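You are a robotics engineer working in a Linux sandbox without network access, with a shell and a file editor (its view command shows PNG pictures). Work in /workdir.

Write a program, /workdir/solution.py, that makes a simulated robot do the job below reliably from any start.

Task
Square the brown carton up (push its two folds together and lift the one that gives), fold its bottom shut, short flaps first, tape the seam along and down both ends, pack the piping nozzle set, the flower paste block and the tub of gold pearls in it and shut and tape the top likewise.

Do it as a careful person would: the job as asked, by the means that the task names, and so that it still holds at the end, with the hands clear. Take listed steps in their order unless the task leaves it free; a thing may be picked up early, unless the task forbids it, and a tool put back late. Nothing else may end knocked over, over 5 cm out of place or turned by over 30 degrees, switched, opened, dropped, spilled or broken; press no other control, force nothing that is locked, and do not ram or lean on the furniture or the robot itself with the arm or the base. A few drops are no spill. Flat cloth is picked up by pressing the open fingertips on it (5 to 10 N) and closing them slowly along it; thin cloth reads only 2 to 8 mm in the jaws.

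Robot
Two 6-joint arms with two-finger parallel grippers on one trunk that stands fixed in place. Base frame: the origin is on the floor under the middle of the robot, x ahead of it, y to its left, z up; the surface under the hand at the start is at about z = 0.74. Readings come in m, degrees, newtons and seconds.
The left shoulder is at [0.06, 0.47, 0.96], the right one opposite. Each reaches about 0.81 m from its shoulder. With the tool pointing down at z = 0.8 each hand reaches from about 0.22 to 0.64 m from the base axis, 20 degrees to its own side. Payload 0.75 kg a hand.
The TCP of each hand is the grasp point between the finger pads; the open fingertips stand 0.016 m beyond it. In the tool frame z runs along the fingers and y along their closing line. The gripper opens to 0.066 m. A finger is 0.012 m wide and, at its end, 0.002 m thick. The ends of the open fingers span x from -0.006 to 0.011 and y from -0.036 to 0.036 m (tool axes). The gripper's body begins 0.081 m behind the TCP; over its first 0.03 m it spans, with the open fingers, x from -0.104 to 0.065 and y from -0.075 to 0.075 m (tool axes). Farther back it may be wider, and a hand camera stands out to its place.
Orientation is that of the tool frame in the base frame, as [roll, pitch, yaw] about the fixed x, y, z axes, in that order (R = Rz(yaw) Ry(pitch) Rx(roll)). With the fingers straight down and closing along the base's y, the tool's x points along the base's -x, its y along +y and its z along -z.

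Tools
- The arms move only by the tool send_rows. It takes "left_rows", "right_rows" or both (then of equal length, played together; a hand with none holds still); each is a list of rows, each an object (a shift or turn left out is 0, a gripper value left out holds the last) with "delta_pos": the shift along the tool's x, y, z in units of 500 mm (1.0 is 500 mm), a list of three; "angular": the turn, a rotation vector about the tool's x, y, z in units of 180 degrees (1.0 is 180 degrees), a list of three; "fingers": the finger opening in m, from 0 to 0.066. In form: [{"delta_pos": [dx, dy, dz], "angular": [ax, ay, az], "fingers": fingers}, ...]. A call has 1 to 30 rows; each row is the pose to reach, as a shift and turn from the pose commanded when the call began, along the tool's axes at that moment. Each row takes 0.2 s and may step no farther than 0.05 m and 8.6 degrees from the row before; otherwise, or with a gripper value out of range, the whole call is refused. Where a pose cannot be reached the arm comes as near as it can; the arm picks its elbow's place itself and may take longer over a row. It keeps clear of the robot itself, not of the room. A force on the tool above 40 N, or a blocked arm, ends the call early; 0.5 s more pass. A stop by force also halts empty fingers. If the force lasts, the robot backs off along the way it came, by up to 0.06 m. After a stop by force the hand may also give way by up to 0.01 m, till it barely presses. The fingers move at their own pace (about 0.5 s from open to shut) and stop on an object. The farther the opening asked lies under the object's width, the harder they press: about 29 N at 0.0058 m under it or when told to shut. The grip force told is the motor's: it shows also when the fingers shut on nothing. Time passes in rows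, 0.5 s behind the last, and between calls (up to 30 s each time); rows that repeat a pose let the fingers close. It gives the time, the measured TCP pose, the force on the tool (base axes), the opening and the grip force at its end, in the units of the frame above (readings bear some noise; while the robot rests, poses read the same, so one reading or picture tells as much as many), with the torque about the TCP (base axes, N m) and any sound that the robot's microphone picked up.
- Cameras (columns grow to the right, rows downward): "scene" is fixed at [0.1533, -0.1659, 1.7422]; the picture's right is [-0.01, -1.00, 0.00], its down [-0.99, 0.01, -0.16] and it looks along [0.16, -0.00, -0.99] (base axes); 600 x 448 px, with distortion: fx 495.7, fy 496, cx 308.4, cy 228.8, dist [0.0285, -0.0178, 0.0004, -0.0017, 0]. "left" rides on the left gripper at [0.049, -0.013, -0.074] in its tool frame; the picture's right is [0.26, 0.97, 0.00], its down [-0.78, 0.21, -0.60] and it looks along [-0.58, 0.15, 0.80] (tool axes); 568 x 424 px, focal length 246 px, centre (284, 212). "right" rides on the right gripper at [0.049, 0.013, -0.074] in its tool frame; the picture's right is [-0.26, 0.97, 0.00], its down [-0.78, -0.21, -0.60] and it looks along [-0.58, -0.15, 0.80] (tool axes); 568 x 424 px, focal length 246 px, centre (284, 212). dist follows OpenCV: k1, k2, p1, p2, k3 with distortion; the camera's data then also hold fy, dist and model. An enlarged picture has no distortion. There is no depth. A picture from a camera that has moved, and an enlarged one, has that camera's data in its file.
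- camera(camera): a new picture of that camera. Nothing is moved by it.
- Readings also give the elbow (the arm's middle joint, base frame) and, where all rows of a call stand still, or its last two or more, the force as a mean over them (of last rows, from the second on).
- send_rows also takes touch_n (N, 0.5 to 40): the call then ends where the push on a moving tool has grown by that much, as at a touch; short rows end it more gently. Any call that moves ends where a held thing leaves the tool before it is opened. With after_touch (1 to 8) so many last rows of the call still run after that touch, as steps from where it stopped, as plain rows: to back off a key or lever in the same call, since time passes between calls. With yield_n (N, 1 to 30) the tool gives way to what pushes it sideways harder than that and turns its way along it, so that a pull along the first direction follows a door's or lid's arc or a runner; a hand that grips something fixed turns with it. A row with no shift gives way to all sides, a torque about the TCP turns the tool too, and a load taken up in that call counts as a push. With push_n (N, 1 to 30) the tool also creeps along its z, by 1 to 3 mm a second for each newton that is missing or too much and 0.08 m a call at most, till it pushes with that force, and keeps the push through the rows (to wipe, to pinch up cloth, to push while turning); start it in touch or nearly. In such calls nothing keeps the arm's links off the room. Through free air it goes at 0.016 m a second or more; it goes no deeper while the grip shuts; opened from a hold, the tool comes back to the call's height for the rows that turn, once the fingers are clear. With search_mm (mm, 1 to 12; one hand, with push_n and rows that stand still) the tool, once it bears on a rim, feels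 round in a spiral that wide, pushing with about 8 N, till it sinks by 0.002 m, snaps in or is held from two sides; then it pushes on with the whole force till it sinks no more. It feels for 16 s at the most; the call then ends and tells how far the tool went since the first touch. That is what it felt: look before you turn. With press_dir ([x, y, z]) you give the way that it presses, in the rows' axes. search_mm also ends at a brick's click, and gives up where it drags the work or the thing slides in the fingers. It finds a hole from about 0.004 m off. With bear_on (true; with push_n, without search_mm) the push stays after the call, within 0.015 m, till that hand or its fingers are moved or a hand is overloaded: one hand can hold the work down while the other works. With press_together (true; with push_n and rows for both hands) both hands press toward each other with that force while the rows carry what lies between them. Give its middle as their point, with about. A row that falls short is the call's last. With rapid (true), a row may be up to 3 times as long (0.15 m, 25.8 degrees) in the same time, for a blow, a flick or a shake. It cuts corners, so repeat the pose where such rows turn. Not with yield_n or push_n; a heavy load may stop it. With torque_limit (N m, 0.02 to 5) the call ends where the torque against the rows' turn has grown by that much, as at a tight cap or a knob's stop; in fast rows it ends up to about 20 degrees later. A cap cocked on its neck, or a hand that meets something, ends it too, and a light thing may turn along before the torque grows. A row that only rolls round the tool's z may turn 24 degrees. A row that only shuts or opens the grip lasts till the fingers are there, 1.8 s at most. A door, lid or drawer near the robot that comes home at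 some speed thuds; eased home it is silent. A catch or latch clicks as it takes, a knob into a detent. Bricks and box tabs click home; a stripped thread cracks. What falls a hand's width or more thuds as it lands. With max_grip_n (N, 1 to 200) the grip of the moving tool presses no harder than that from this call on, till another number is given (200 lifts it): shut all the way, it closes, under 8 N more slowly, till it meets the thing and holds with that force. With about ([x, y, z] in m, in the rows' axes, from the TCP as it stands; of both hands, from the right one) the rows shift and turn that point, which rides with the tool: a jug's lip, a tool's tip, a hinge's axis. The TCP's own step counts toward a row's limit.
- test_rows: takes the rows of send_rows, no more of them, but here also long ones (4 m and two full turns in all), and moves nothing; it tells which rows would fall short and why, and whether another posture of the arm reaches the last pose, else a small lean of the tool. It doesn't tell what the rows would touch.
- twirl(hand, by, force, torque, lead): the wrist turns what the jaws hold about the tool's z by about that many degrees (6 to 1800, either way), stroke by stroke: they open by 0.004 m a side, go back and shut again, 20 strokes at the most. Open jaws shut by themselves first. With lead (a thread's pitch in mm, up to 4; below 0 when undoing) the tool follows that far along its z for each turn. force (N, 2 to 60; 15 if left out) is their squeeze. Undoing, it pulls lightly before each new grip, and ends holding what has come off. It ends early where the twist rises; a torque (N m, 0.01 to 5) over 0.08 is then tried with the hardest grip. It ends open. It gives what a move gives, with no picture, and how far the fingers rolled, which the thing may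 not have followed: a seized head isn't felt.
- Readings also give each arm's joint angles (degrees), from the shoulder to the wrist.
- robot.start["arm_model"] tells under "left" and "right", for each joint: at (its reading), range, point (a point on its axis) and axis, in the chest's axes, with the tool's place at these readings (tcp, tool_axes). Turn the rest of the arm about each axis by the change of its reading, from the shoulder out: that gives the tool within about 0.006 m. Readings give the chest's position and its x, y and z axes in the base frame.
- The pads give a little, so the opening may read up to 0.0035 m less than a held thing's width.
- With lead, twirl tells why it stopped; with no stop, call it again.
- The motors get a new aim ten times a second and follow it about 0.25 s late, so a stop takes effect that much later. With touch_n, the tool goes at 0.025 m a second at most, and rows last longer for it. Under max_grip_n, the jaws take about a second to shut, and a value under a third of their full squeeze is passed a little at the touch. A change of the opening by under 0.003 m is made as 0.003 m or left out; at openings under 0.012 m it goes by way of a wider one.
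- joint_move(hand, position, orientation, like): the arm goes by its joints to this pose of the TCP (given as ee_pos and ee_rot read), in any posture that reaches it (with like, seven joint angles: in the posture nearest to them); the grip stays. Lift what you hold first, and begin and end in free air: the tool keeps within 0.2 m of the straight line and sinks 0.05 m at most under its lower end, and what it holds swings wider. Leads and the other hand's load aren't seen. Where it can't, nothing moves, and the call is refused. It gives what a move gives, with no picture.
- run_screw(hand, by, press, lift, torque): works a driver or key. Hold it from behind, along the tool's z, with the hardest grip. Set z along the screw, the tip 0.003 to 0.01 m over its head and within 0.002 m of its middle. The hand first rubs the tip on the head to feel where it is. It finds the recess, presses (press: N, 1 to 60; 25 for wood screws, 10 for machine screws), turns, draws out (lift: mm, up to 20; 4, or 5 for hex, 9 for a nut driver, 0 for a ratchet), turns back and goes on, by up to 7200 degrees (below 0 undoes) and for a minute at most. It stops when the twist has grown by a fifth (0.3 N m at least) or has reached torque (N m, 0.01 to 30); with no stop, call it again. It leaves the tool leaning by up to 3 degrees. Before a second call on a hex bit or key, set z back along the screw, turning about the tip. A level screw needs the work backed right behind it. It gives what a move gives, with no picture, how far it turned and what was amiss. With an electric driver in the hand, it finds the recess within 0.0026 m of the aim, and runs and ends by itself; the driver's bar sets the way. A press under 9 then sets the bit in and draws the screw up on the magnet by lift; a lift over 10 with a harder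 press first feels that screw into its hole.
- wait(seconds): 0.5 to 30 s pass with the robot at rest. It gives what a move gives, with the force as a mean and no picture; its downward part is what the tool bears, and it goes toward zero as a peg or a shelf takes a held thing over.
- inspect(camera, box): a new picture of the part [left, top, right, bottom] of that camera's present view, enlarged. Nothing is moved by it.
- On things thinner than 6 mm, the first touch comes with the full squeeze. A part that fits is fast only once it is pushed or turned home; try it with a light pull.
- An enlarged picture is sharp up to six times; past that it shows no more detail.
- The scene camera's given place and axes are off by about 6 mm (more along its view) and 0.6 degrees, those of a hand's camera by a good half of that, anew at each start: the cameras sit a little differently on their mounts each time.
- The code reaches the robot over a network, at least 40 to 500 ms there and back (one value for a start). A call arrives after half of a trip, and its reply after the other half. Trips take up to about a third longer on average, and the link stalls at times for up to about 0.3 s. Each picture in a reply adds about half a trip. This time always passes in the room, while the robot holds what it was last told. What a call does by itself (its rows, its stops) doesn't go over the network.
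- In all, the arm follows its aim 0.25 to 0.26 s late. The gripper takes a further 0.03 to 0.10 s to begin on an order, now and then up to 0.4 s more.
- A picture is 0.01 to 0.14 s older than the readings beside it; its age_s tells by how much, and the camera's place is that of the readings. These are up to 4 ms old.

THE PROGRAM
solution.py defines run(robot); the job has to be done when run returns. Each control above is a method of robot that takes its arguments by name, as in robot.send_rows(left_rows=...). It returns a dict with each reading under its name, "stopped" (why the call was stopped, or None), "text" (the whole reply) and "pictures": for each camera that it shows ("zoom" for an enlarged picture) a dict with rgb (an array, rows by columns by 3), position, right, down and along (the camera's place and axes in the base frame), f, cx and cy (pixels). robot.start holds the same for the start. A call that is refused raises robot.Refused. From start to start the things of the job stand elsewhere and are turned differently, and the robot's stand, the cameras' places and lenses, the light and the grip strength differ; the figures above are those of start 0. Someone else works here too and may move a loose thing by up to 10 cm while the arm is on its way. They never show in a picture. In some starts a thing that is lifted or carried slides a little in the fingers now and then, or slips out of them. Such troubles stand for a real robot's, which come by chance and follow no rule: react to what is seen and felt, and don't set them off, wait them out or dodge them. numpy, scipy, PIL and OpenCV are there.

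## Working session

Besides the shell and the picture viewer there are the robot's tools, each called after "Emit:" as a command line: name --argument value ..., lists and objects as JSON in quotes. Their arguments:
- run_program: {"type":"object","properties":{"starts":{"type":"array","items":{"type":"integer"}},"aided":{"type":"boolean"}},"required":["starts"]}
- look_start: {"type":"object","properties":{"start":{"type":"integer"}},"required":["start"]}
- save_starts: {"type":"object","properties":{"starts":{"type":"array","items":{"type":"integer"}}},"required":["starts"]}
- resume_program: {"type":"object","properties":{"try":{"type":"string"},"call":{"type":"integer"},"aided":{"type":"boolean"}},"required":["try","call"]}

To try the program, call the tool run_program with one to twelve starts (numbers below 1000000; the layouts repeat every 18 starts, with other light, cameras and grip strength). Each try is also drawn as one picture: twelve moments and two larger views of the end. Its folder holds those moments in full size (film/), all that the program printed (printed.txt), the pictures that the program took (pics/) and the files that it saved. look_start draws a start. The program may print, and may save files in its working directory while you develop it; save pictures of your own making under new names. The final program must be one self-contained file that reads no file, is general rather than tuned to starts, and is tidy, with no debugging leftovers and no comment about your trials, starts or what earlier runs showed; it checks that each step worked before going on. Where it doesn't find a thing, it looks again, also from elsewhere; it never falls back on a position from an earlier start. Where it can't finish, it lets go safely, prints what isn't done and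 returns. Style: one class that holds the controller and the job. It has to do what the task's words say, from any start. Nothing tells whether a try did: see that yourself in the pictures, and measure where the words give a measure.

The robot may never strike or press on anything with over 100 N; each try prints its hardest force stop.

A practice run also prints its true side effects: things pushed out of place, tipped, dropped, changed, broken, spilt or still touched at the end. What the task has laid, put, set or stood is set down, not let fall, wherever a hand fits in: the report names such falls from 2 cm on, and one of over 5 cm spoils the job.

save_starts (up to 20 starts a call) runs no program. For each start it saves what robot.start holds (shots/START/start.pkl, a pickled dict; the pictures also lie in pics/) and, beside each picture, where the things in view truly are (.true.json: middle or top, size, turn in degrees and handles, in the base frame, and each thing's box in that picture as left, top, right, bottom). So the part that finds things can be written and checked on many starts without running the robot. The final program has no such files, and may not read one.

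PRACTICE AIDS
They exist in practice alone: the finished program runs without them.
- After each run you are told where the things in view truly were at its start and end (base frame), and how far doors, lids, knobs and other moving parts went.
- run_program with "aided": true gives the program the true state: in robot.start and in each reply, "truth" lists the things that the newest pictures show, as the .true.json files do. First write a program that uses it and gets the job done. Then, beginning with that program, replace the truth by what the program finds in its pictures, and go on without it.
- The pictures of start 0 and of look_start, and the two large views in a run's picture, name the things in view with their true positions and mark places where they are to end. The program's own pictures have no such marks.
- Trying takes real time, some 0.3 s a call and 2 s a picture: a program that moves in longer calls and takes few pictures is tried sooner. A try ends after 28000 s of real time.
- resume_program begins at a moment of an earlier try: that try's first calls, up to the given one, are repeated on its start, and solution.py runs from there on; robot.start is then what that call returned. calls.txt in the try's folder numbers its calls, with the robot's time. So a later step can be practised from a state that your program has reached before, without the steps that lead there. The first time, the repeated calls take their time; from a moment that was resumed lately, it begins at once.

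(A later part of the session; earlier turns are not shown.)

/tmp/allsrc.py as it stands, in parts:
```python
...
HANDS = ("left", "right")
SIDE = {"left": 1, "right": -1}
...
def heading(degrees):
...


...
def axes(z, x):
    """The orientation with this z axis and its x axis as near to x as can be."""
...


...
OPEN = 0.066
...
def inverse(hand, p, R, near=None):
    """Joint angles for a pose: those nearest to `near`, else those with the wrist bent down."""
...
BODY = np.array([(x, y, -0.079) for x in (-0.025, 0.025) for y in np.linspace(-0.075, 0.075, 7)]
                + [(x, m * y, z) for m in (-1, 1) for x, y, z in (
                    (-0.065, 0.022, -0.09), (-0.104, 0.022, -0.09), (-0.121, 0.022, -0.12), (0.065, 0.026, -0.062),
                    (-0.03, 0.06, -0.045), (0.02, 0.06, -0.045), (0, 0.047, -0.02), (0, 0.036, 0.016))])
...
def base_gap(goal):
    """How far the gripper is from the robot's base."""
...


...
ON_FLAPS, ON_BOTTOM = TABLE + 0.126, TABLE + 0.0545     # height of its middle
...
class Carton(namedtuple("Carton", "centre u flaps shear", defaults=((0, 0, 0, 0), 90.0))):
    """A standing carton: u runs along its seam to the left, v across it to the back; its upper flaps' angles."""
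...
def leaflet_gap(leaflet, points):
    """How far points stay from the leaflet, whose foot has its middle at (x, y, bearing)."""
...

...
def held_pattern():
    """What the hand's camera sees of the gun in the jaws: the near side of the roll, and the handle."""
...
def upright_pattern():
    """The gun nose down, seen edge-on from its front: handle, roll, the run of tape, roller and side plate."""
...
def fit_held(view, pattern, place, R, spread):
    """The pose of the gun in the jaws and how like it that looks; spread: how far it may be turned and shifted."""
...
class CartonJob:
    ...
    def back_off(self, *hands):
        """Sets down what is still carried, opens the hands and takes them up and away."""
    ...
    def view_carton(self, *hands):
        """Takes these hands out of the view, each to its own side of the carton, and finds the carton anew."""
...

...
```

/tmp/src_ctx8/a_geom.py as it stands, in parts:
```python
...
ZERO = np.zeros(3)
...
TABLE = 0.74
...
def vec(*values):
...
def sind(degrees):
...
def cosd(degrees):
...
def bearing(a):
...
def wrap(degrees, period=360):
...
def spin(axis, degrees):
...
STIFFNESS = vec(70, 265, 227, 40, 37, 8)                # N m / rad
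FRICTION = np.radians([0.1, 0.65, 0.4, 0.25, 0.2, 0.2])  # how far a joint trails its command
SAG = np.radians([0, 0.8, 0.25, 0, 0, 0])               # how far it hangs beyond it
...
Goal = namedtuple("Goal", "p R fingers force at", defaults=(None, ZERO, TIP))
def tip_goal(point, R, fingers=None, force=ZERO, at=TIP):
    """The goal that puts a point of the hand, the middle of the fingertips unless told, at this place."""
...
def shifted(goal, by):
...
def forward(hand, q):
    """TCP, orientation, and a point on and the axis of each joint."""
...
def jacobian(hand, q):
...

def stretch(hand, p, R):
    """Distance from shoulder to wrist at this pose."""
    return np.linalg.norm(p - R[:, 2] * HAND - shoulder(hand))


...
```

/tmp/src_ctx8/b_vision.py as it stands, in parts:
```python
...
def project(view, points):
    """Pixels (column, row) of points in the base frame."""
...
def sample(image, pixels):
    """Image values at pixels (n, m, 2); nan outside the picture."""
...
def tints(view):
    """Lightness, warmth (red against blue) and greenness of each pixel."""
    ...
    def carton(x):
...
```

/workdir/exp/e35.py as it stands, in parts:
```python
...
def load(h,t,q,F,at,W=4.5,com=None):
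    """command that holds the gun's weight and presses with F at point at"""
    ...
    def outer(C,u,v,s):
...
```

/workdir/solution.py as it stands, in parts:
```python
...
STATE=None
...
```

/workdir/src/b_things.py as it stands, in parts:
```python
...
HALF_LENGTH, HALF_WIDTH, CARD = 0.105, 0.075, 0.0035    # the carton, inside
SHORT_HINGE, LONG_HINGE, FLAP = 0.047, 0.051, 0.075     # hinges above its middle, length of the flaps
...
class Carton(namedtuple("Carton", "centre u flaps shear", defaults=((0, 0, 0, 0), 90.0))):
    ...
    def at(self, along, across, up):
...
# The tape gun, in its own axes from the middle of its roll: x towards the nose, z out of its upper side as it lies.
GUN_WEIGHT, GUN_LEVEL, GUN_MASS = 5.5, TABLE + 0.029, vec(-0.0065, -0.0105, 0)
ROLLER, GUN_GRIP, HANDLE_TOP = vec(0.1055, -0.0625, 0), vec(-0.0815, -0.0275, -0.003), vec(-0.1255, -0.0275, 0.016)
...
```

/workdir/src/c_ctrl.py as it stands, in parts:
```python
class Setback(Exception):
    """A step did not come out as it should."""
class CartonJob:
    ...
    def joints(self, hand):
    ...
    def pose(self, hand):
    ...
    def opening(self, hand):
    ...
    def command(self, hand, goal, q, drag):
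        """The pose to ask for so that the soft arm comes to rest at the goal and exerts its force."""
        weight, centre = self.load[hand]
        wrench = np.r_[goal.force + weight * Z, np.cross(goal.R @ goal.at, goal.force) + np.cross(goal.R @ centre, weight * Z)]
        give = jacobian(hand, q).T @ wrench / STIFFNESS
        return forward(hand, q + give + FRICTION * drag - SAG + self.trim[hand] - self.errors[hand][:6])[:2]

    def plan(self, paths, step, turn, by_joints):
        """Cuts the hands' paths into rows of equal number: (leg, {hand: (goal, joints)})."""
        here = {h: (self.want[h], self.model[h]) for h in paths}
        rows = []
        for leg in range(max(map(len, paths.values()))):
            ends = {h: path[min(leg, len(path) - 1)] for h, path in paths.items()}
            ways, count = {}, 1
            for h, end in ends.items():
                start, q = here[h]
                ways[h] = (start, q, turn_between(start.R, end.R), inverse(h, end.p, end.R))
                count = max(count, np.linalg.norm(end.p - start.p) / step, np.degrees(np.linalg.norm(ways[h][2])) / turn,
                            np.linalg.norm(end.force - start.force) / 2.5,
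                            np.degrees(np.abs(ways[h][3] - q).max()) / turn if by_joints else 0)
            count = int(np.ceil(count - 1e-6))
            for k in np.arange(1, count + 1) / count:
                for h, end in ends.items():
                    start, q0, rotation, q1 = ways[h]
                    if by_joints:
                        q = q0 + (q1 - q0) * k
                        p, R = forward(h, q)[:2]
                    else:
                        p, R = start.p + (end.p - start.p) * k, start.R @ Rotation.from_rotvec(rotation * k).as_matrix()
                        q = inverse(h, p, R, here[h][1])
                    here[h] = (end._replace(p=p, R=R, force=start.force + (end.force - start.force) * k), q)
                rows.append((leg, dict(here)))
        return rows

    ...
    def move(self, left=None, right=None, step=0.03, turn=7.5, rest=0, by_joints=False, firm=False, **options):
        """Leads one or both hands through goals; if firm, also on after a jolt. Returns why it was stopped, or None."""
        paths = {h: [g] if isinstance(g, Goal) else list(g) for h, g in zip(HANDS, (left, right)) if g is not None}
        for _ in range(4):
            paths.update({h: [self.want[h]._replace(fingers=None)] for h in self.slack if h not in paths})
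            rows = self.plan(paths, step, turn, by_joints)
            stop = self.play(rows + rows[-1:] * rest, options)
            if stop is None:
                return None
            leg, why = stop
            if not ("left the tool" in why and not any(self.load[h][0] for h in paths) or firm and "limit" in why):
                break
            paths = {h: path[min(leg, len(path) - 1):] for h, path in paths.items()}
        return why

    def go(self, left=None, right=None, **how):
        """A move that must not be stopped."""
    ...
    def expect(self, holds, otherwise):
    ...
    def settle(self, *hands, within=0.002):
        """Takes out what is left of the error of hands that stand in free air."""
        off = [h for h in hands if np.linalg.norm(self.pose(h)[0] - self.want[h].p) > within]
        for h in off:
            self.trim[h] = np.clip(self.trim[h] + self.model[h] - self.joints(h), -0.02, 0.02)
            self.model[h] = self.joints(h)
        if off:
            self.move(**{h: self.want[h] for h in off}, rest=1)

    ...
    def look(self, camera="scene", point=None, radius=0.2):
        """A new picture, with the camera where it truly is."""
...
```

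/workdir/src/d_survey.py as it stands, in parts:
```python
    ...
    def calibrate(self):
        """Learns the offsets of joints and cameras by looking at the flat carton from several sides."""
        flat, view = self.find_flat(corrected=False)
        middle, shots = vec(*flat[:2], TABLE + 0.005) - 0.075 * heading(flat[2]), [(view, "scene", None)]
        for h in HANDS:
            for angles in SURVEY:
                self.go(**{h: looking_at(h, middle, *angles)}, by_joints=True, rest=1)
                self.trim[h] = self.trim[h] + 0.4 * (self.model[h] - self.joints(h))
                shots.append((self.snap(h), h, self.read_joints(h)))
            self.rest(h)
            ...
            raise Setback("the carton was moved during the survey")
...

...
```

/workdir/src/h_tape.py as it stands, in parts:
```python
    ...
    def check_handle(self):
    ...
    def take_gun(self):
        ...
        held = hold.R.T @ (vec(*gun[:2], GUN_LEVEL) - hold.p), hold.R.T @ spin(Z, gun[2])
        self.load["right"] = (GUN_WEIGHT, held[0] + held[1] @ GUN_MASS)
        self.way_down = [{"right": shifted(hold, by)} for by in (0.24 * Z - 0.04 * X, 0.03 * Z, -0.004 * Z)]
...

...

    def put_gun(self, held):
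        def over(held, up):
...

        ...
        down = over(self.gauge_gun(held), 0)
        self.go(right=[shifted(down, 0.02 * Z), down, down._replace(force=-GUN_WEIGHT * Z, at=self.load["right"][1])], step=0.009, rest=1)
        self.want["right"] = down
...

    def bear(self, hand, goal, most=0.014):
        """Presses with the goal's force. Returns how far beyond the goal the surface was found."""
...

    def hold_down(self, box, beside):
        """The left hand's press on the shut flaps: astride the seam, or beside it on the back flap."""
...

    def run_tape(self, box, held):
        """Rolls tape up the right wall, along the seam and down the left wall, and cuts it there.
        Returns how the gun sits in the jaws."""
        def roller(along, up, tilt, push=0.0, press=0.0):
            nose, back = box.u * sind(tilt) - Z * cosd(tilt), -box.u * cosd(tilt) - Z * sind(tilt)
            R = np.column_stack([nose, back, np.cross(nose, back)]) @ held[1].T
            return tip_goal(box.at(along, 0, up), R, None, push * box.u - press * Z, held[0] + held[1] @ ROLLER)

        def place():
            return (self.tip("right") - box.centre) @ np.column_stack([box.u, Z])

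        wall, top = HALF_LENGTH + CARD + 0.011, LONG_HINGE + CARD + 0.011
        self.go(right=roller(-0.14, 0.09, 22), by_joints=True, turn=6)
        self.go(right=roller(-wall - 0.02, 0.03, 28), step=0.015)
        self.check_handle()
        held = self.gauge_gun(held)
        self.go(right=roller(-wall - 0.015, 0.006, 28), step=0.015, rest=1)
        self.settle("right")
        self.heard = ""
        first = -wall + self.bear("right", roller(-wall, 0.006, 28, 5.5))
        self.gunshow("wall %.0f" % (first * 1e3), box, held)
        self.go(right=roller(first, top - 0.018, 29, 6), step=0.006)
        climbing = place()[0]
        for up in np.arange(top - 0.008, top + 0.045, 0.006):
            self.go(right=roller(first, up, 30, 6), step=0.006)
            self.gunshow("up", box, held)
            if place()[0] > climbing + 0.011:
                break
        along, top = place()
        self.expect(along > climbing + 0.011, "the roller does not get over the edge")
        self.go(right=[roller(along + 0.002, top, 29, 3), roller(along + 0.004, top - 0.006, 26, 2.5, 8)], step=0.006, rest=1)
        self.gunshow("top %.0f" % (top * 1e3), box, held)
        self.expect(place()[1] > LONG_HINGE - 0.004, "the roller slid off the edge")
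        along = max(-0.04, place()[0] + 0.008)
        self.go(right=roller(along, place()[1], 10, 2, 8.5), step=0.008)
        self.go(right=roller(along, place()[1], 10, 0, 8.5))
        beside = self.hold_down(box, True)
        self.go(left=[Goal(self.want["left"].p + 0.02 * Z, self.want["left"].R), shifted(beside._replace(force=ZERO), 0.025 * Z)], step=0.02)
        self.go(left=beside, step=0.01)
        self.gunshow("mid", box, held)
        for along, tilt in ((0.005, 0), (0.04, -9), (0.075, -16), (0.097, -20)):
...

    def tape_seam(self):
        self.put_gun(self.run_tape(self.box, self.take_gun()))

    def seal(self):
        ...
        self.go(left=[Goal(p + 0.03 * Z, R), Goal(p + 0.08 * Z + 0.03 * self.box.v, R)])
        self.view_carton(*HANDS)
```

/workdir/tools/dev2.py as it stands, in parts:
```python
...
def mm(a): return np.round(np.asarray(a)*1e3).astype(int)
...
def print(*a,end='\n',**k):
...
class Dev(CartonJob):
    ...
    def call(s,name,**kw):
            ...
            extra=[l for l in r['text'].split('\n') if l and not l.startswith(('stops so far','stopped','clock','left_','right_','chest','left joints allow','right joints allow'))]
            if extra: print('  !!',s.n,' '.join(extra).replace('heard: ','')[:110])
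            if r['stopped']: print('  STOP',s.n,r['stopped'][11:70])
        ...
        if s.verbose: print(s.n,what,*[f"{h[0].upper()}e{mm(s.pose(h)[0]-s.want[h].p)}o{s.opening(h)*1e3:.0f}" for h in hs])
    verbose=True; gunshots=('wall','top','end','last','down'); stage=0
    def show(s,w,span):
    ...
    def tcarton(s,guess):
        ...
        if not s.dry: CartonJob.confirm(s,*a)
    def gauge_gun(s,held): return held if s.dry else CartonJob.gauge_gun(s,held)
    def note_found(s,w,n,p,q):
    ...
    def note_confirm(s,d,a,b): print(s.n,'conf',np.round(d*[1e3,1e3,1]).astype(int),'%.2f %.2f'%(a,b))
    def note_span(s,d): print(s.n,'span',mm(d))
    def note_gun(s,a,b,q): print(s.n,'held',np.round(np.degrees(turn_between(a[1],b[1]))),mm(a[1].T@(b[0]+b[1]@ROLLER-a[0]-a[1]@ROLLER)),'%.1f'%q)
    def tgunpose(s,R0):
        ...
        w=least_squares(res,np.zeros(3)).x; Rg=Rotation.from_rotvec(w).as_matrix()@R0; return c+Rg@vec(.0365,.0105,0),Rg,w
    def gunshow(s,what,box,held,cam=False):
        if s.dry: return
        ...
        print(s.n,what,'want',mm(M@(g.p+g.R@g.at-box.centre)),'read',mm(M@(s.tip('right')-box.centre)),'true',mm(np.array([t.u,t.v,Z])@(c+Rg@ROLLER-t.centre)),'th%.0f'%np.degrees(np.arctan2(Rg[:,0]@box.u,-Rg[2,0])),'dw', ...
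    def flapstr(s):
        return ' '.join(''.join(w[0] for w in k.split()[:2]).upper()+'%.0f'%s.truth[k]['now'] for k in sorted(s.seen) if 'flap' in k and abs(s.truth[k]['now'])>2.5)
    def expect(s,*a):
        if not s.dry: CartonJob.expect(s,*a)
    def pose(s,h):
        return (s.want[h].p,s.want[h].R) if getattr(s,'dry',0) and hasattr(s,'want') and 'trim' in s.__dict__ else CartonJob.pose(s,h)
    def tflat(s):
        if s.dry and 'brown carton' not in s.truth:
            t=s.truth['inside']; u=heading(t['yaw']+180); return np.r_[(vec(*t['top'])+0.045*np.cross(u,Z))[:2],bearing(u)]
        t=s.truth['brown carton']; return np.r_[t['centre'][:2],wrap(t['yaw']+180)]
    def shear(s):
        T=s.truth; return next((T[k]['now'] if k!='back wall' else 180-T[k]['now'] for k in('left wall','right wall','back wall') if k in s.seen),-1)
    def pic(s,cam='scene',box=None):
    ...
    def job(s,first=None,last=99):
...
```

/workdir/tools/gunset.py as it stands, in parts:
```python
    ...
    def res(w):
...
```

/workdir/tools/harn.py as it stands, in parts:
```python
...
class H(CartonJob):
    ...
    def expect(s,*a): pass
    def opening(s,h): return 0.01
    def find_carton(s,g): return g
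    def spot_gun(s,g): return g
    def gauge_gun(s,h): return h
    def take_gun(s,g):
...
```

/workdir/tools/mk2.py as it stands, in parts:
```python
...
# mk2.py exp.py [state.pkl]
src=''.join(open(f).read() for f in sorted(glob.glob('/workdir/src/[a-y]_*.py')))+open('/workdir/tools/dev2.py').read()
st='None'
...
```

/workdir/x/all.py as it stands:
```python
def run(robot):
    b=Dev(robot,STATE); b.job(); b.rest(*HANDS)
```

```bash
cd /workdir && cp -r src /tmp/src_ctx9 && python3 - <<'E'
p='src/a_geom.py'; s=open(p).read()
a=s.index('FRICTION = '); b=s.index('TIP = ')
s=s[:a]+'''FRICTION = vec(0.13, 1.27, 1.23, 0.07, 0.14, 0.03)      # N m
LOAD_FRICTION = vec(0.05, 0.24, 0.11, 0.1, 0, 0)        # and this share of a joint's load
SAG = vec(0, 0.47, 0.2, 0.3, 0.18, 0)                   # the share of the arm's weight that bends a joint
'''+s[b:]
s=s.replace('''def stretch(hand''','''def own_weight(hand, q):
    """The torque with which each joint holds the arm up."""
    _, R, points, joint_axes = forward(hand, q)
    masses = ((9, points[2], 2), (10, points[3], 3), (10, points[3] + 0.1 * R[:, 2], 6))
    return sum((np.cross(place - points, weight * Z) * joint_axes).sum(1) * (np.arange(6) < joints) for weight, place, joints in masses)


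def stretch(hand''')
open(p,'w').write(s)

p='src/c_ctrl.py'; s=open(p).read()
s=s.replace('''        give = jacobian(hand, q).T @ wrench / STIFFNESS
        return forward(hand, q + give + FRICTION * drag - SAG + self.trim[hand] - self.errors[hand][:6])[:2]''','''        load, own = jacobian(hand, q).T @ wrench, own_weight(hand, q)
        torque = load + SAG * own + (FRICTION + LOAD_FRICTION * np.abs(load + own)) * drag
        return forward(hand, q + torque / STIFFNESS + self.trim[hand] - self.errors[hand][:6])[:2]''')
s=s.replace('''        for _ in range(4):
            paths.update(''','''        if by_joints:
            self.trim.update({h: np.zeros(6) for h in paths})
        for _ in range(4):
            paths.update(''')
s=s.replace("np.clip(self.trim[h] + self.model[h] - self.joints(h), -0.02, 0.02)","np.clip(self.trim[h] + self.model[h] - self.joints(h), -0.012, 0.012)")
open(p,'w').write(s)

p='src/d_survey.py'; s=open(p).read()
s=s.replace("                self.trim[h] = self.trim[h] + 0.4 * (self.model[h] - self.joints(h))\n","")
open(p,'w').write(s)

p='src/b_things.py'; s=open(p).read()
s=s.replace("GUN_WEIGHT, GUN_LEVEL, GUN_MASS = 5.5, TABLE + 0.029, vec(-0.0065, -0.0105, 0)","GUN_LOAD, GUN_LEVEL = (5.2, vec(0.032, -0.015, -0.1)), TABLE + 0.029    # its weight, and where the wrist feels that")
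open(p,'w').write(s)

p='src/h_tape.py'; s=open(p).read()
s=s.replace('self.load["right"] = (GUN_WEIGHT, held[0] + held[1] @ GUN_MASS)','self.load["right"] = GUN_LOAD')
s=s.replace('down._replace(force=-GUN_WEIGHT * Z, at=self.load["right"][1])','down._replace(force=-GUN_LOAD[0] * Z, at=GUN_LOAD[1])')
a=s.index('    def gauge_gun'); b=s.index('    def put_gun')
s=s[:a]+'''    def gauge_gun(self, held, upright=False):
        """How the gun sits in the jaws now: by the hand's camera or, while it is upright, by the scene's."""
        p, R = self.pose("right")
        place, turn = p + R @ held[0], R @ held[1]
        if upright:
            found = fit_held(self.look("scene", place, 0.14), upright_pattern(), place, turn, vec(0.03, 0.08, 0.01, 0.003, 0.003, 0.008))
        else:
            found = fit_held(self.look("right"), held_pattern(), place, turn, vec(0.03, 0.09, 0.05, 0.007, 0.002, 0.006))
        self.note_gun(held, (R.T @ (found[0] - p), R.T @ found[1]), found[2])
        return (R.T @ (found[0] - p), R.T @ found[1]) if found[2] > 1.5 else held

'''+s[b:]
a=s.index('    def bear('); b=s.index('    def hold_down')
s=s[:a]+s[b:]
a=s.index('    def run_tape'); b=s.index('    def tape_seam')
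s=s[:a]+'''    def run_tape(self, box, held):
        """Rolls tape up the right wall, along the seam and down the left wall, and cuts it there.
        Returns how the gun sits in the jaws."""
        def seat():
            """The roller's place and the gun's axes in the tool's; a push on a wall twists the handle and spreads the jaws."""
            R = held[1] @ spin(Z, sense * np.clip(4500 * (self.opening("right") - shut), 0, 10))
            return held[0] + held[1] @ GUN_GRIP + R @ (ROLLER - GUN_GRIP), R

        def roller(along, up, tilt, push=0.0, press=0.0):
            nose, back = box.u * sind(tilt) - Z * cosd(tilt), -box.u * cosd(tilt) - Z * sind(tilt)
            R = np.column_stack([nose, back, np.cross(nose, back)]) @ seat()[1].T
            return tip_goal(box.at(along, 0, up), R, None, push * box.u - press * Z, seat()[0])

        def roll(*where, step=0.007, turn=5):
            """Returns where the roller has got to, along the seam and above the carton's middle."""
            self.go(right=roller(*where), step=step, turn=turn)
            p, R = self.pose("right")
            self.gunshow(where, box, seat())
            return (p + R @ seat()[0] - box.centre) @ np.column_stack([box.u, Z])

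        def touch(start, way, tilt):
            """Feels along a way for the carton."""
            lags = []
            for aim in start + np.outer(np.arange(0.004, 0.06, 0.004), way):
                place = roll(*aim, tilt)
                lags.append((aim - place) @ way)
                if lags[-1] > min(lags) + 0.0045:
                    return place
            raise Setback("the roller does not meet the carton")

        wall, top = HALF_LENGTH + CARD + 0.012, LONG_HINGE + CARD + 0.012
        sense, shut = 0, self.opening("right")
        self.go(right=roller(-0.14, 0.085, 24), by_joints=True, turn=6, rest=1)
        self.check_handle()
        held = self.gauge_gun(self.gauge_gun(held), upright=True)
        shut = self.opening("right")
        self.go(right=[roller(-wall - 0.02, 0.04, 28), roller(-wall - 0.02, 0.004, 30)], step=0.015)
        first, up = touch(vec(-wall - 0.02, 0.004), (1, 0), 30)
        self.heard, sense = "", 1
        for push in (3, 4.5, 5.5):
            along, up = roll(first, 0.004, 30, push)
        for aim in np.arange(0.018, top + 0.02, 0.011):
            along, up = roll(first, aim, 30, 5.5)
            if up > top - 0.026:
                break
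        climbing = along
        for aim in np.arange(up + 0.008, top + 0.04, 0.005):
            along, up = roll(first, aim, 30, 3.5)
            if along > climbing + 0.009:
                break
        self.expect(along > climbing + 0.009, "the roller does not get over the edge")
        along, sense = np.clip(along, climbing + 0.03, climbing + 0.04), 0
        up = roll(along, up, 28)[1]
        top = touch(vec(along, up), (0, -1), 28)[1]
        along, top = roll(along + 0.002, top, 27, 1.5, 5)
        self.expect(top > LONG_HINGE - 0.004, "the roller slid off the edge")
        along, top = roll(along + 0.004, top, 24, 2, 8)
        along, top = roll(-0.04, top, 10, 2, 8)
        roll(-0.04, top, 10, 0, 8)
        beside = self.hold_down(box, True)
        self.go(left=[Goal(self.want["left"].p + 0.02 * Z, self.want["left"].R), shifted(beside._replace(force=ZERO), 0.025 * Z)], step=0.02)
        self.go(left=beside, step=0.01)
        for along, tilt in ((-0.005, 2), (0.03, -7), (0.06, -14), (0.085, -22)):
            top = roll(along, top, tilt, 1.5, 8, step=0.009)[1]
        for along, tilt in ((0.092, -38), (0.099, -55)):
            top = roll(along, top, tilt, 0.5, 6)[1]
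        for aim in np.arange(0.106, 0.165, 0.006):
            along, up = roll(aim, top - np.clip(aim - 0.112, 0, 0.016), -55, 0, 5.5)
            if up < top - 0.013:
                break
        self.expect(up < top - 0.013, "the roller does not get over the far edge")
        along = roll(along, top - 0.024, -55)[0]
        last, sense = touch(vec(along + 0.004, top - 0.024), (-1, 0), -55)[0], -1
        for push in (-3, -4.5, -5.5):
            roll(last, top - 0.026, -55, push)
        for down in (0.038, 0.05, 0.064):
            up = roll(last, top - down, -55, -5.5)[1]
        down, self.heard = up < top - 0.045, ""
        for tilt in (-45, -38, -31, -24):
            roll(last, top - 0.064, tilt, -4.5, turn=3)
            if "snap" in self.heard:
                break
        cut, sense = "snap" in self.heard, 0
        self.go(right=[roller(0.145, 0.01, -30), roller(0.15, 0.1, -25), roller(0.05, 0.15, -15), roller(-0.1, 0.15, 5)], step=0.022)
        self.expect(down and cut, "the tape was not laid down the far end and cut")
        return held

'''+s[b:]
open(p,'w').write(s)

p='tools/dev2.py'; s=open(p).read()
a=s.index('    def gunshow'); b=s.index('    def flapstr')
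s=s[:a]+'''    gk=None
    def gunshow(s,w,box,seat):
        if s.dry: return
        w=tuple(w)+(0,0)[len(w)-3:]; p,R=s.pose('right'); M=np.array([box.u,box.v,Z]); rd=mm(M@(p+R@seat[0]-box.centre)); key=(round(w[2]),w[3],w[4])
        if key!=s.gk: print('\\n',s.n,'T%d/%g/%g'%key,end=' ')
        print('%d,%d>%d,%d,%d'%(*mm(w[:2]),*rd)+('o%.1f'%(s.opening('right')*1e3) if key[1] else ''),end=' ')
        new=key!=s.gk; s.gk=key
        if not s.truth or not new or key not in s.gunshots: return
        s.pic(); s.pic('right') if 'red tape gun' not in s.seen else 0; c,Rg,w=s.tgunpose(R@seat[1])
        try: t=s.tcarton(box); tc=mm(M@(t.centre-box.centre)),round(wrap(bearing(t.u)-bearing(box.u)))
        except Exception: t,tc=box,''
        print('TRUE',mm(np.array([t.u,t.v,Z])@(c+Rg@ROLLER-t.centre)),'th%.0f'%np.degrees(np.arctan2(Rg[:,0]@box.u,-Rg[2,0])),'dw',np.round(np.degrees(Rg.T@w)).astype(int),'box',*tc,end=' ')
'''+s[b:]
s=s.replace("gunshots=('wall','top','end','last','down')","gunshots=((30,5.5,0),(24,2,8),(-22,1.5,8),(-55,-5.5,0),(-45,-4.5,0))")
s=s.replace("def gauge_gun(s,held): return held if s.dry else CartonJob.gauge_gun(s,held)","def gauge_gun(s,held,upright=False): return held if s.dry else CartonJob.gauge_gun(s,held,upright)")
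s=s.replace("if extra: print('  !!',s.n,' '.join(extra).replace('heard: ','')[:110])","if extra: print('!'+' '.join(extra).replace('heard: ','')[:110],end=' ')")
open(p,'w').write(s)
E
grep -n "def " src/b_vision.py src/b_w_calib.py; sed -n '/^def colours/,/^def /p' src/b_vision.py; sed -n '/^def fit_carton/,$p' src/b_vision.py
```

```text
src/b_vision.py:8:def view_of(picture):
src/b_vision.py:15:def project(view, points):
src/b_vision.py:27:def sample(image, pixels):
src/b_vision.py:34:def silhouette(view, solids, grow=1):
src/b_vision.py:43:def blanked(view, solids):
src/b_vision.py:52:def block(corner, a, b, c):
src/b_vision.py:57:def arm_solids(hand, q):
src/b_vision.py:65:def outline(view, blocks, spacing=0.008):
src/b_vision.py:90:def tints(view):
src/b_vision.py:96:def card_map(view, expected):
src/b_vision.py:112:def find_edges(score, pixels, normals, reach, window=4):
src/b_vision.py:126:def fit_outline(view, shape, guess, spread, reaches, slack=1.5):
src/b_vision.py:145:def edge_errors(view, blocks, match):
src/b_vision.py:154:def from_above(view, image, height):
src/b_vision.py:161:def colours(view):
src/b_vision.py:170:def best_rectangle(view, height, length, width, turns):
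src/b_vision.py:184:def card_score(view):
src/b_vision.py:191:def rough_place(view, shape, guess, turns, within=0.13):
src/b_vision.py:209:def fit_carton(view, guess):
src/b_vision.py:211:    def carton(x):
src/b_vision.py:214:    def shape(x):
src/b_w_calib.py:12:def true_view(view, camera, q, errors):
src/b_w_calib.py:21:def solve_errors(shots, flat):
src/b_w_calib.py:29:    def errors_of(x, matches):
def colours(view):
    """Lightness, warmth and greenness of each pixel, against those of the grey table."""
    light, warm, green = tints(view)
    light = light / np.percentile(light, 75)
    lit = light > 0.35
    plain = lit & (np.hypot(warm - np.percentile(warm[lit], 35), green - np.median(green[lit])) < 0.12)
    return light, np.where(light > 0.04, warm - np.median(warm[plain]), 0), np.where(light > 0.04, green - np.median(green[plain]), 0)


def best_rectangle(view, height, length, width, turns):
def fit_carton(view, guess):
    """The standing carton that fits the picture best, and the share of its outline that was confirmed."""
    def carton(x):
        return Carton(vec(x[0], x[1], guess.centre[2]), heading(x[2]), tuple(x[4:]), x[3])

    def shape(x):
        return carton(x).blocks()

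    start = rough_place(view, shape, np.r_[guess.centre[:2], bearing(guess.u), guess.shear, guess.flaps], range(-24, 25, 6))
    x, _, share = fit_outline(view, shape, start, vec(0.02, 0.02, 5, 2, 1, 1, 1, 1), (20, 10, 5, 3), 2.5)
    return carton(x), share
```

```bash
cd /workdir && cat > /tmp/t.py <<'E'
exec(open('/workdir/tools/env2.py').read())
def facing(cam,target,x):
    R=axes(target-cam,x)@spin(Y,8)
    return Goal(cam-R@vec(0.049,0,-0.074),R)
cases=[]
for room in(0,0.5,1):
    d=0.483+0.11*room
    for (x,y,t,hh) in((0.325+0.012*room,-0.078+0.02*room,134+4*room,ON_FLAPS),(0.32+0.03*room,-0.11+0.035*room,125+9*room,ON_BOTTOM)):
        for dt in(0,14): cases.append((Carton(vec(x,y+0.01,hh),heading(t+dt)),vec(d,-0.2,-90)))
cases+= [(Carton(vec(.375,-.05,hh),heading(145)),vec(.7,-.2,-90)) for hh in(ON_FLAPS,ON_BOTTOM)]
for h in HANDS:
    m=SIDE[h]; res=[]
    for al,ac,up,ro in product((0.21,0.24,0.27),(-0.06,0,0.06,0.1,0.14),(0.13,0.17,0.21),range(0,360,45)):
        worst=[]
        for b,lf in cases:
            cam,t=b.at(m*al,m*ac,up),b.at(m*0.09,0,0.045); R0=axes(t-cam,-Z); g=facing(cam,t,R0@heading(ro))
            q=np.degrees(inverse(h,g.p,g.R)); P=g.p+BODY@g.R.T; L=(P-b.centre)@np.column_stack([b.u,b.v,Z])
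            worst.append([(0.555-stretch(h,g.p,g.R))*1e3,(base_gap(g)-0.03)*1e3,(leaflet_gap(lf,P)-0.03)*1e3,q[4]-18,115-q[4],160-np.abs(q[[3,5]]).max(),(np.max(np.abs(L)-(0.11,0.08,0.055),1).min()-0.035)*1e3])
        w=np.min(worst,0); d=cam-b.at(m*0.1085,0,0.025)
        if w.min()>0: res.append((abs(d@b.u)/np.linalg.norm(d)**2*min(1,up/0.17),al,ac,up,ro,np.round(w).astype(int)))
    for r in sorted(res,key=lambda r:-r[0])[:6]: print(h,'%.2f'%r[0],*r[1:])
E
python3 /tmp/t.py
```

```text
left 3.43 0.24 0 0.17 0 [119  42 252   3  59  76  46]
left 3.43 0.24 0 0.17 45 [ 96  13 279  11  50 101  21]
left 3.43 0.27 0 0.17 0 [141  49 270   0  57  64  55]
left 3.43 0.27 0 0.17 45 [114  20 298  11  48  86  46]
left 3.33 0.27 0 0.13 0 [170  15 257   4  59  25  32]
left 3.24 0.21 0 0.17 0 [ 93  39 234  10  58  90  36]
right 3.18 0.27 0.06 0.17 270 [ 14 105  46  54  15   5  56]
right 3.15 0.24 0.06 0.13 270 [51 60 52 49 23 11 18]
right 3.14 0.24 0.06 0.17 225 [22 92 28 51 19 51 21]
right 3.14 0.24 0.06 0.17 270 [42 91 70 44 24  4 32]
right 3.11 0.21 0.06 0.13 0 [ 12 136  55  42  24  40  19]
right 3.03 0.27 0.06 0.13 270 [21 77 29 57 14 10 34]
```

```bash
cd /workdir && sed -n '/^def tints/,/^def card_map/p' src/b_vision.py && python3 - <<'E'
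p='src/b_vision.py'; s=open(p).read()
s+='''

def tape_contrast(view, points, across):
    """For each point on the seam's line, how much the colour there differs from that of the card beside it."""
    def warmth(offsets):
        return np.median(sample(tints(view)[1].astype(np.float32), project(view, points[:, None] + np.multiply.outer(offsets, across))), 1)

    sides = [warmth(side * np.linspace(0.04, 0.06, 7)) for side in (-1, 1)]
    return np.min([np.abs(warmth(np.linspace(-0.012, 0.012, 9)) - side) for side in sides], 0)
'''
open(p,'w').write(s)
p='src/h_tape.py'; s=open(p).read()
s=s.replace('''    def tape_seam(self):''','''    def check_tape(self):
        """Looks at each end of the carton with a hand's camera."""
        box = self.box
        for hand, aside, roll in (("left", 0.0, 25), ("right", -0.06, 230)):
            m = SIDE[hand]
            camera, target = box.at(0.245 * m, aside, 0.17), box.at(0.09 * m, 0, 0.045)
            R = axes(target - camera, axes(target - camera, -Z) @ heading(roll)) @ spin(Y, 8)
            self.go(**{hand: Goal(camera - R @ vec(0.049, 0, -0.074), R, OPEN)}, by_joints=True, rest=1)
            view = self.look(hand)
            seam = np.array([box.at(m * along, 0, LONG_HINGE + CARD) for along in np.arange(0, 0.1, 0.012)])
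            end = np.array([box.at(m * (HALF_LENGTH + CARD), 0, up) for up in np.arange(0.042, -0.02, -0.008)])
            self.note_tape(hand, tape_contrast(view, seam, box.v), tape_contrast(view, end, box.v))
        self.view_carton(*HANDS)

    def tape_seam(self):''')
s=s.replace('''        self.view_carton(*HANDS)
''','''        self.view_carton(*HANDS)
''')
s=s.rstrip('\n')+'\n        self.check_tape()\n'
open(p,'w').write(s)
p='tools/dev2.py'; s=open(p).read()
s=s.replace("    def note_span(","    def note_tape(s,h,a,b): print(s.n,'tape',h[0],np.round(np.nan_to_num(a,nan=-.1)*10).astype(int),np.round(np.nan_to_num(b,nan=-.1)*10).astype(int))\n    def note_span(")
s=s.replace("    def expect(s,*a):","""    def opening(s,h):
        o=CartonJob.opening(s,h); f=s.want[h].force
        return 0.0218+(0.0022 if f@s.box.u<-4 else 0.0012 if f@s.box.u>4 else 0) if s.dry and h=='right' and s.load[h][0]>3 else o
    def expect(s,*a):""")
s=s.replace("    def gunshow(s,w,box,seat):\n        if s.dry: return","    def gunshow(s,w,box,seat):\n        if s.dry: return")
open(p,'w').write(s)
E
cat > x/t1.py <<'E'
def run(robot):
    b=Dev(robot,STATE)
    b.trim={h:np.zeros(6) for h in HANDS}
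    try: b.tape_seam()
    except Setback as e:
        print('SETBACK',e); b.back_off('right')
    p, R = b.pose("left")
    b.go(left=[Goal(p + 0.03 * Z, R), Goal(p + 0.08 * Z + 0.03 * b.box.v, R)])
    b.view_carton(*HANDS); b.check_tape()
E
grep -n "raise Setback(\"the roller does not meet" src/h_tape.py
```

```text
def tints(view):
    """Lightness, warmth (red against blue) and greenness of each pixel."""
    rgb = cv2.GaussianBlur(view.rgb.astype(np.float32), (0, 0), 0.7) + 3
    return rgb.mean(2), np.log(rgb[..., 0] / rgb[..., 2]), np.log(rgb[..., 1] ** 2 / (rgb[..., 0] * rgb[..., 2]))


def card_map(view, expected):
123:            raise Setback("the roller does not meet the carton")
```

```bash
cd /workdir && python3 - <<'E'
p='tools/dev2.py'; s=open(p).read()
a=s.index('    def pose(s,h):'); b=s.index('    def tflat')
s=s[:a]+'''    def pose(s,h):
        if not(getattr(s,'dry',0) and hasattr(s,'want') and 'trim' in s.__dict__): return CartonJob.pose(s,h)
        g=s.want[h]
        if h=='right' and s.load[h][0]>3:
            M=np.array([s.box.u,s.box.v,Z]); x=M@(g.p+g.R@g.at-s.box.centre); d=vec(.1205,.087,.0665)-np.abs(x)
            if d.min()>0 and x[2]>-0.03: k=0 if d[0]<d[2] else 2; return g.p+M[k]*np.sign(x[k])*d[k],g.R
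        return g.p,g.R
'''+s[b:]
open(p,'w').write(s)
E
python3 tools/mk2.py x/all.py && for s in 0 8 10 7; do echo == $s; python3 tools/dry2.py start $s 2>&1 | cut -c1-150 | grep -v -e square -e fold_short -e stand_up | tail -12; done; python3 tools/mk2.py x/t1.py runs/056_start10/state_2shut.pkl; python3 tools/dry2.py runs/056_start10 217
```

```text
== 0
dry ok, calls to 418 sim s 951
== 8
>>> 15 ['pick:1111'] {'l plate': 6}
>>> 16 ['grip:924'] {'l plate': 6}
dry ok, calls to 417 sim s 939
== 10
dry ok, calls to 417 sim s 938
== 7
dry ok, calls to 405 sim s 926
dry ok, calls to 290 sim s 138
```

```bash
cd /workdir && cat > x/half.py <<'E'
def run(robot):
    b=Dev(robot,STATE); b.job(last=2)
E
python3 tools/mk2.py x/half.py; python3 tools/dry2.py start 3 | tail -1
```

```text
Traceback (most recent call last):
  File "/workdir/tools/dry2.py", line 67, in <module>
    G['run'](r); print('dry ok, calls to',r.k,'sim s',round(r.t),file=o)
    ~~~~~~~~^^^
  File "/workdir/solution.py", line 1943, in run
    try: _run(robot)
         ~~~~^^^^^^^
  File "/workdir/solution.py", line 1939, in run
    b=Dev(robot,STATE); b.job(last=2)
                        ~~~~~^^^^^^^^
  File "/workdir/solution.py", line 1933, in job
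    s.stage=k; step(); s.stage=k+1; s.mark('')
               ~~~~^^
  File "/workdir/solution.py", line 1742, in prepare
    self.attempt(self.seek, name, tries=2)
    ~~~~~~~~~~~~^^^^^^^^^^^^^^^^^^^^^^^^^^
  File "/workdir/solution.py", line 974, in attempt
    return step(*arguments)
  File "/workdir/solution.py", line 1850, in seek
    if s.dry: s.places[n]=s.tplace(n)
                          ~~~~~~~~^^^
  File "/workdir/solution.py", line 1847, in tplace
    t=s.truth[{GUN:'red tape gun',LEAFLET:'carton leaflet'}.get(n,n)]; c=vec(*t['centre'])
      ~~~~~~~^^^^^^^^^^^^^^^^^^^^^^^^^^^^^^^^^^^^^^^^^^^^^^^^^^^^^^^^
KeyError: 'carton leaflet'
```

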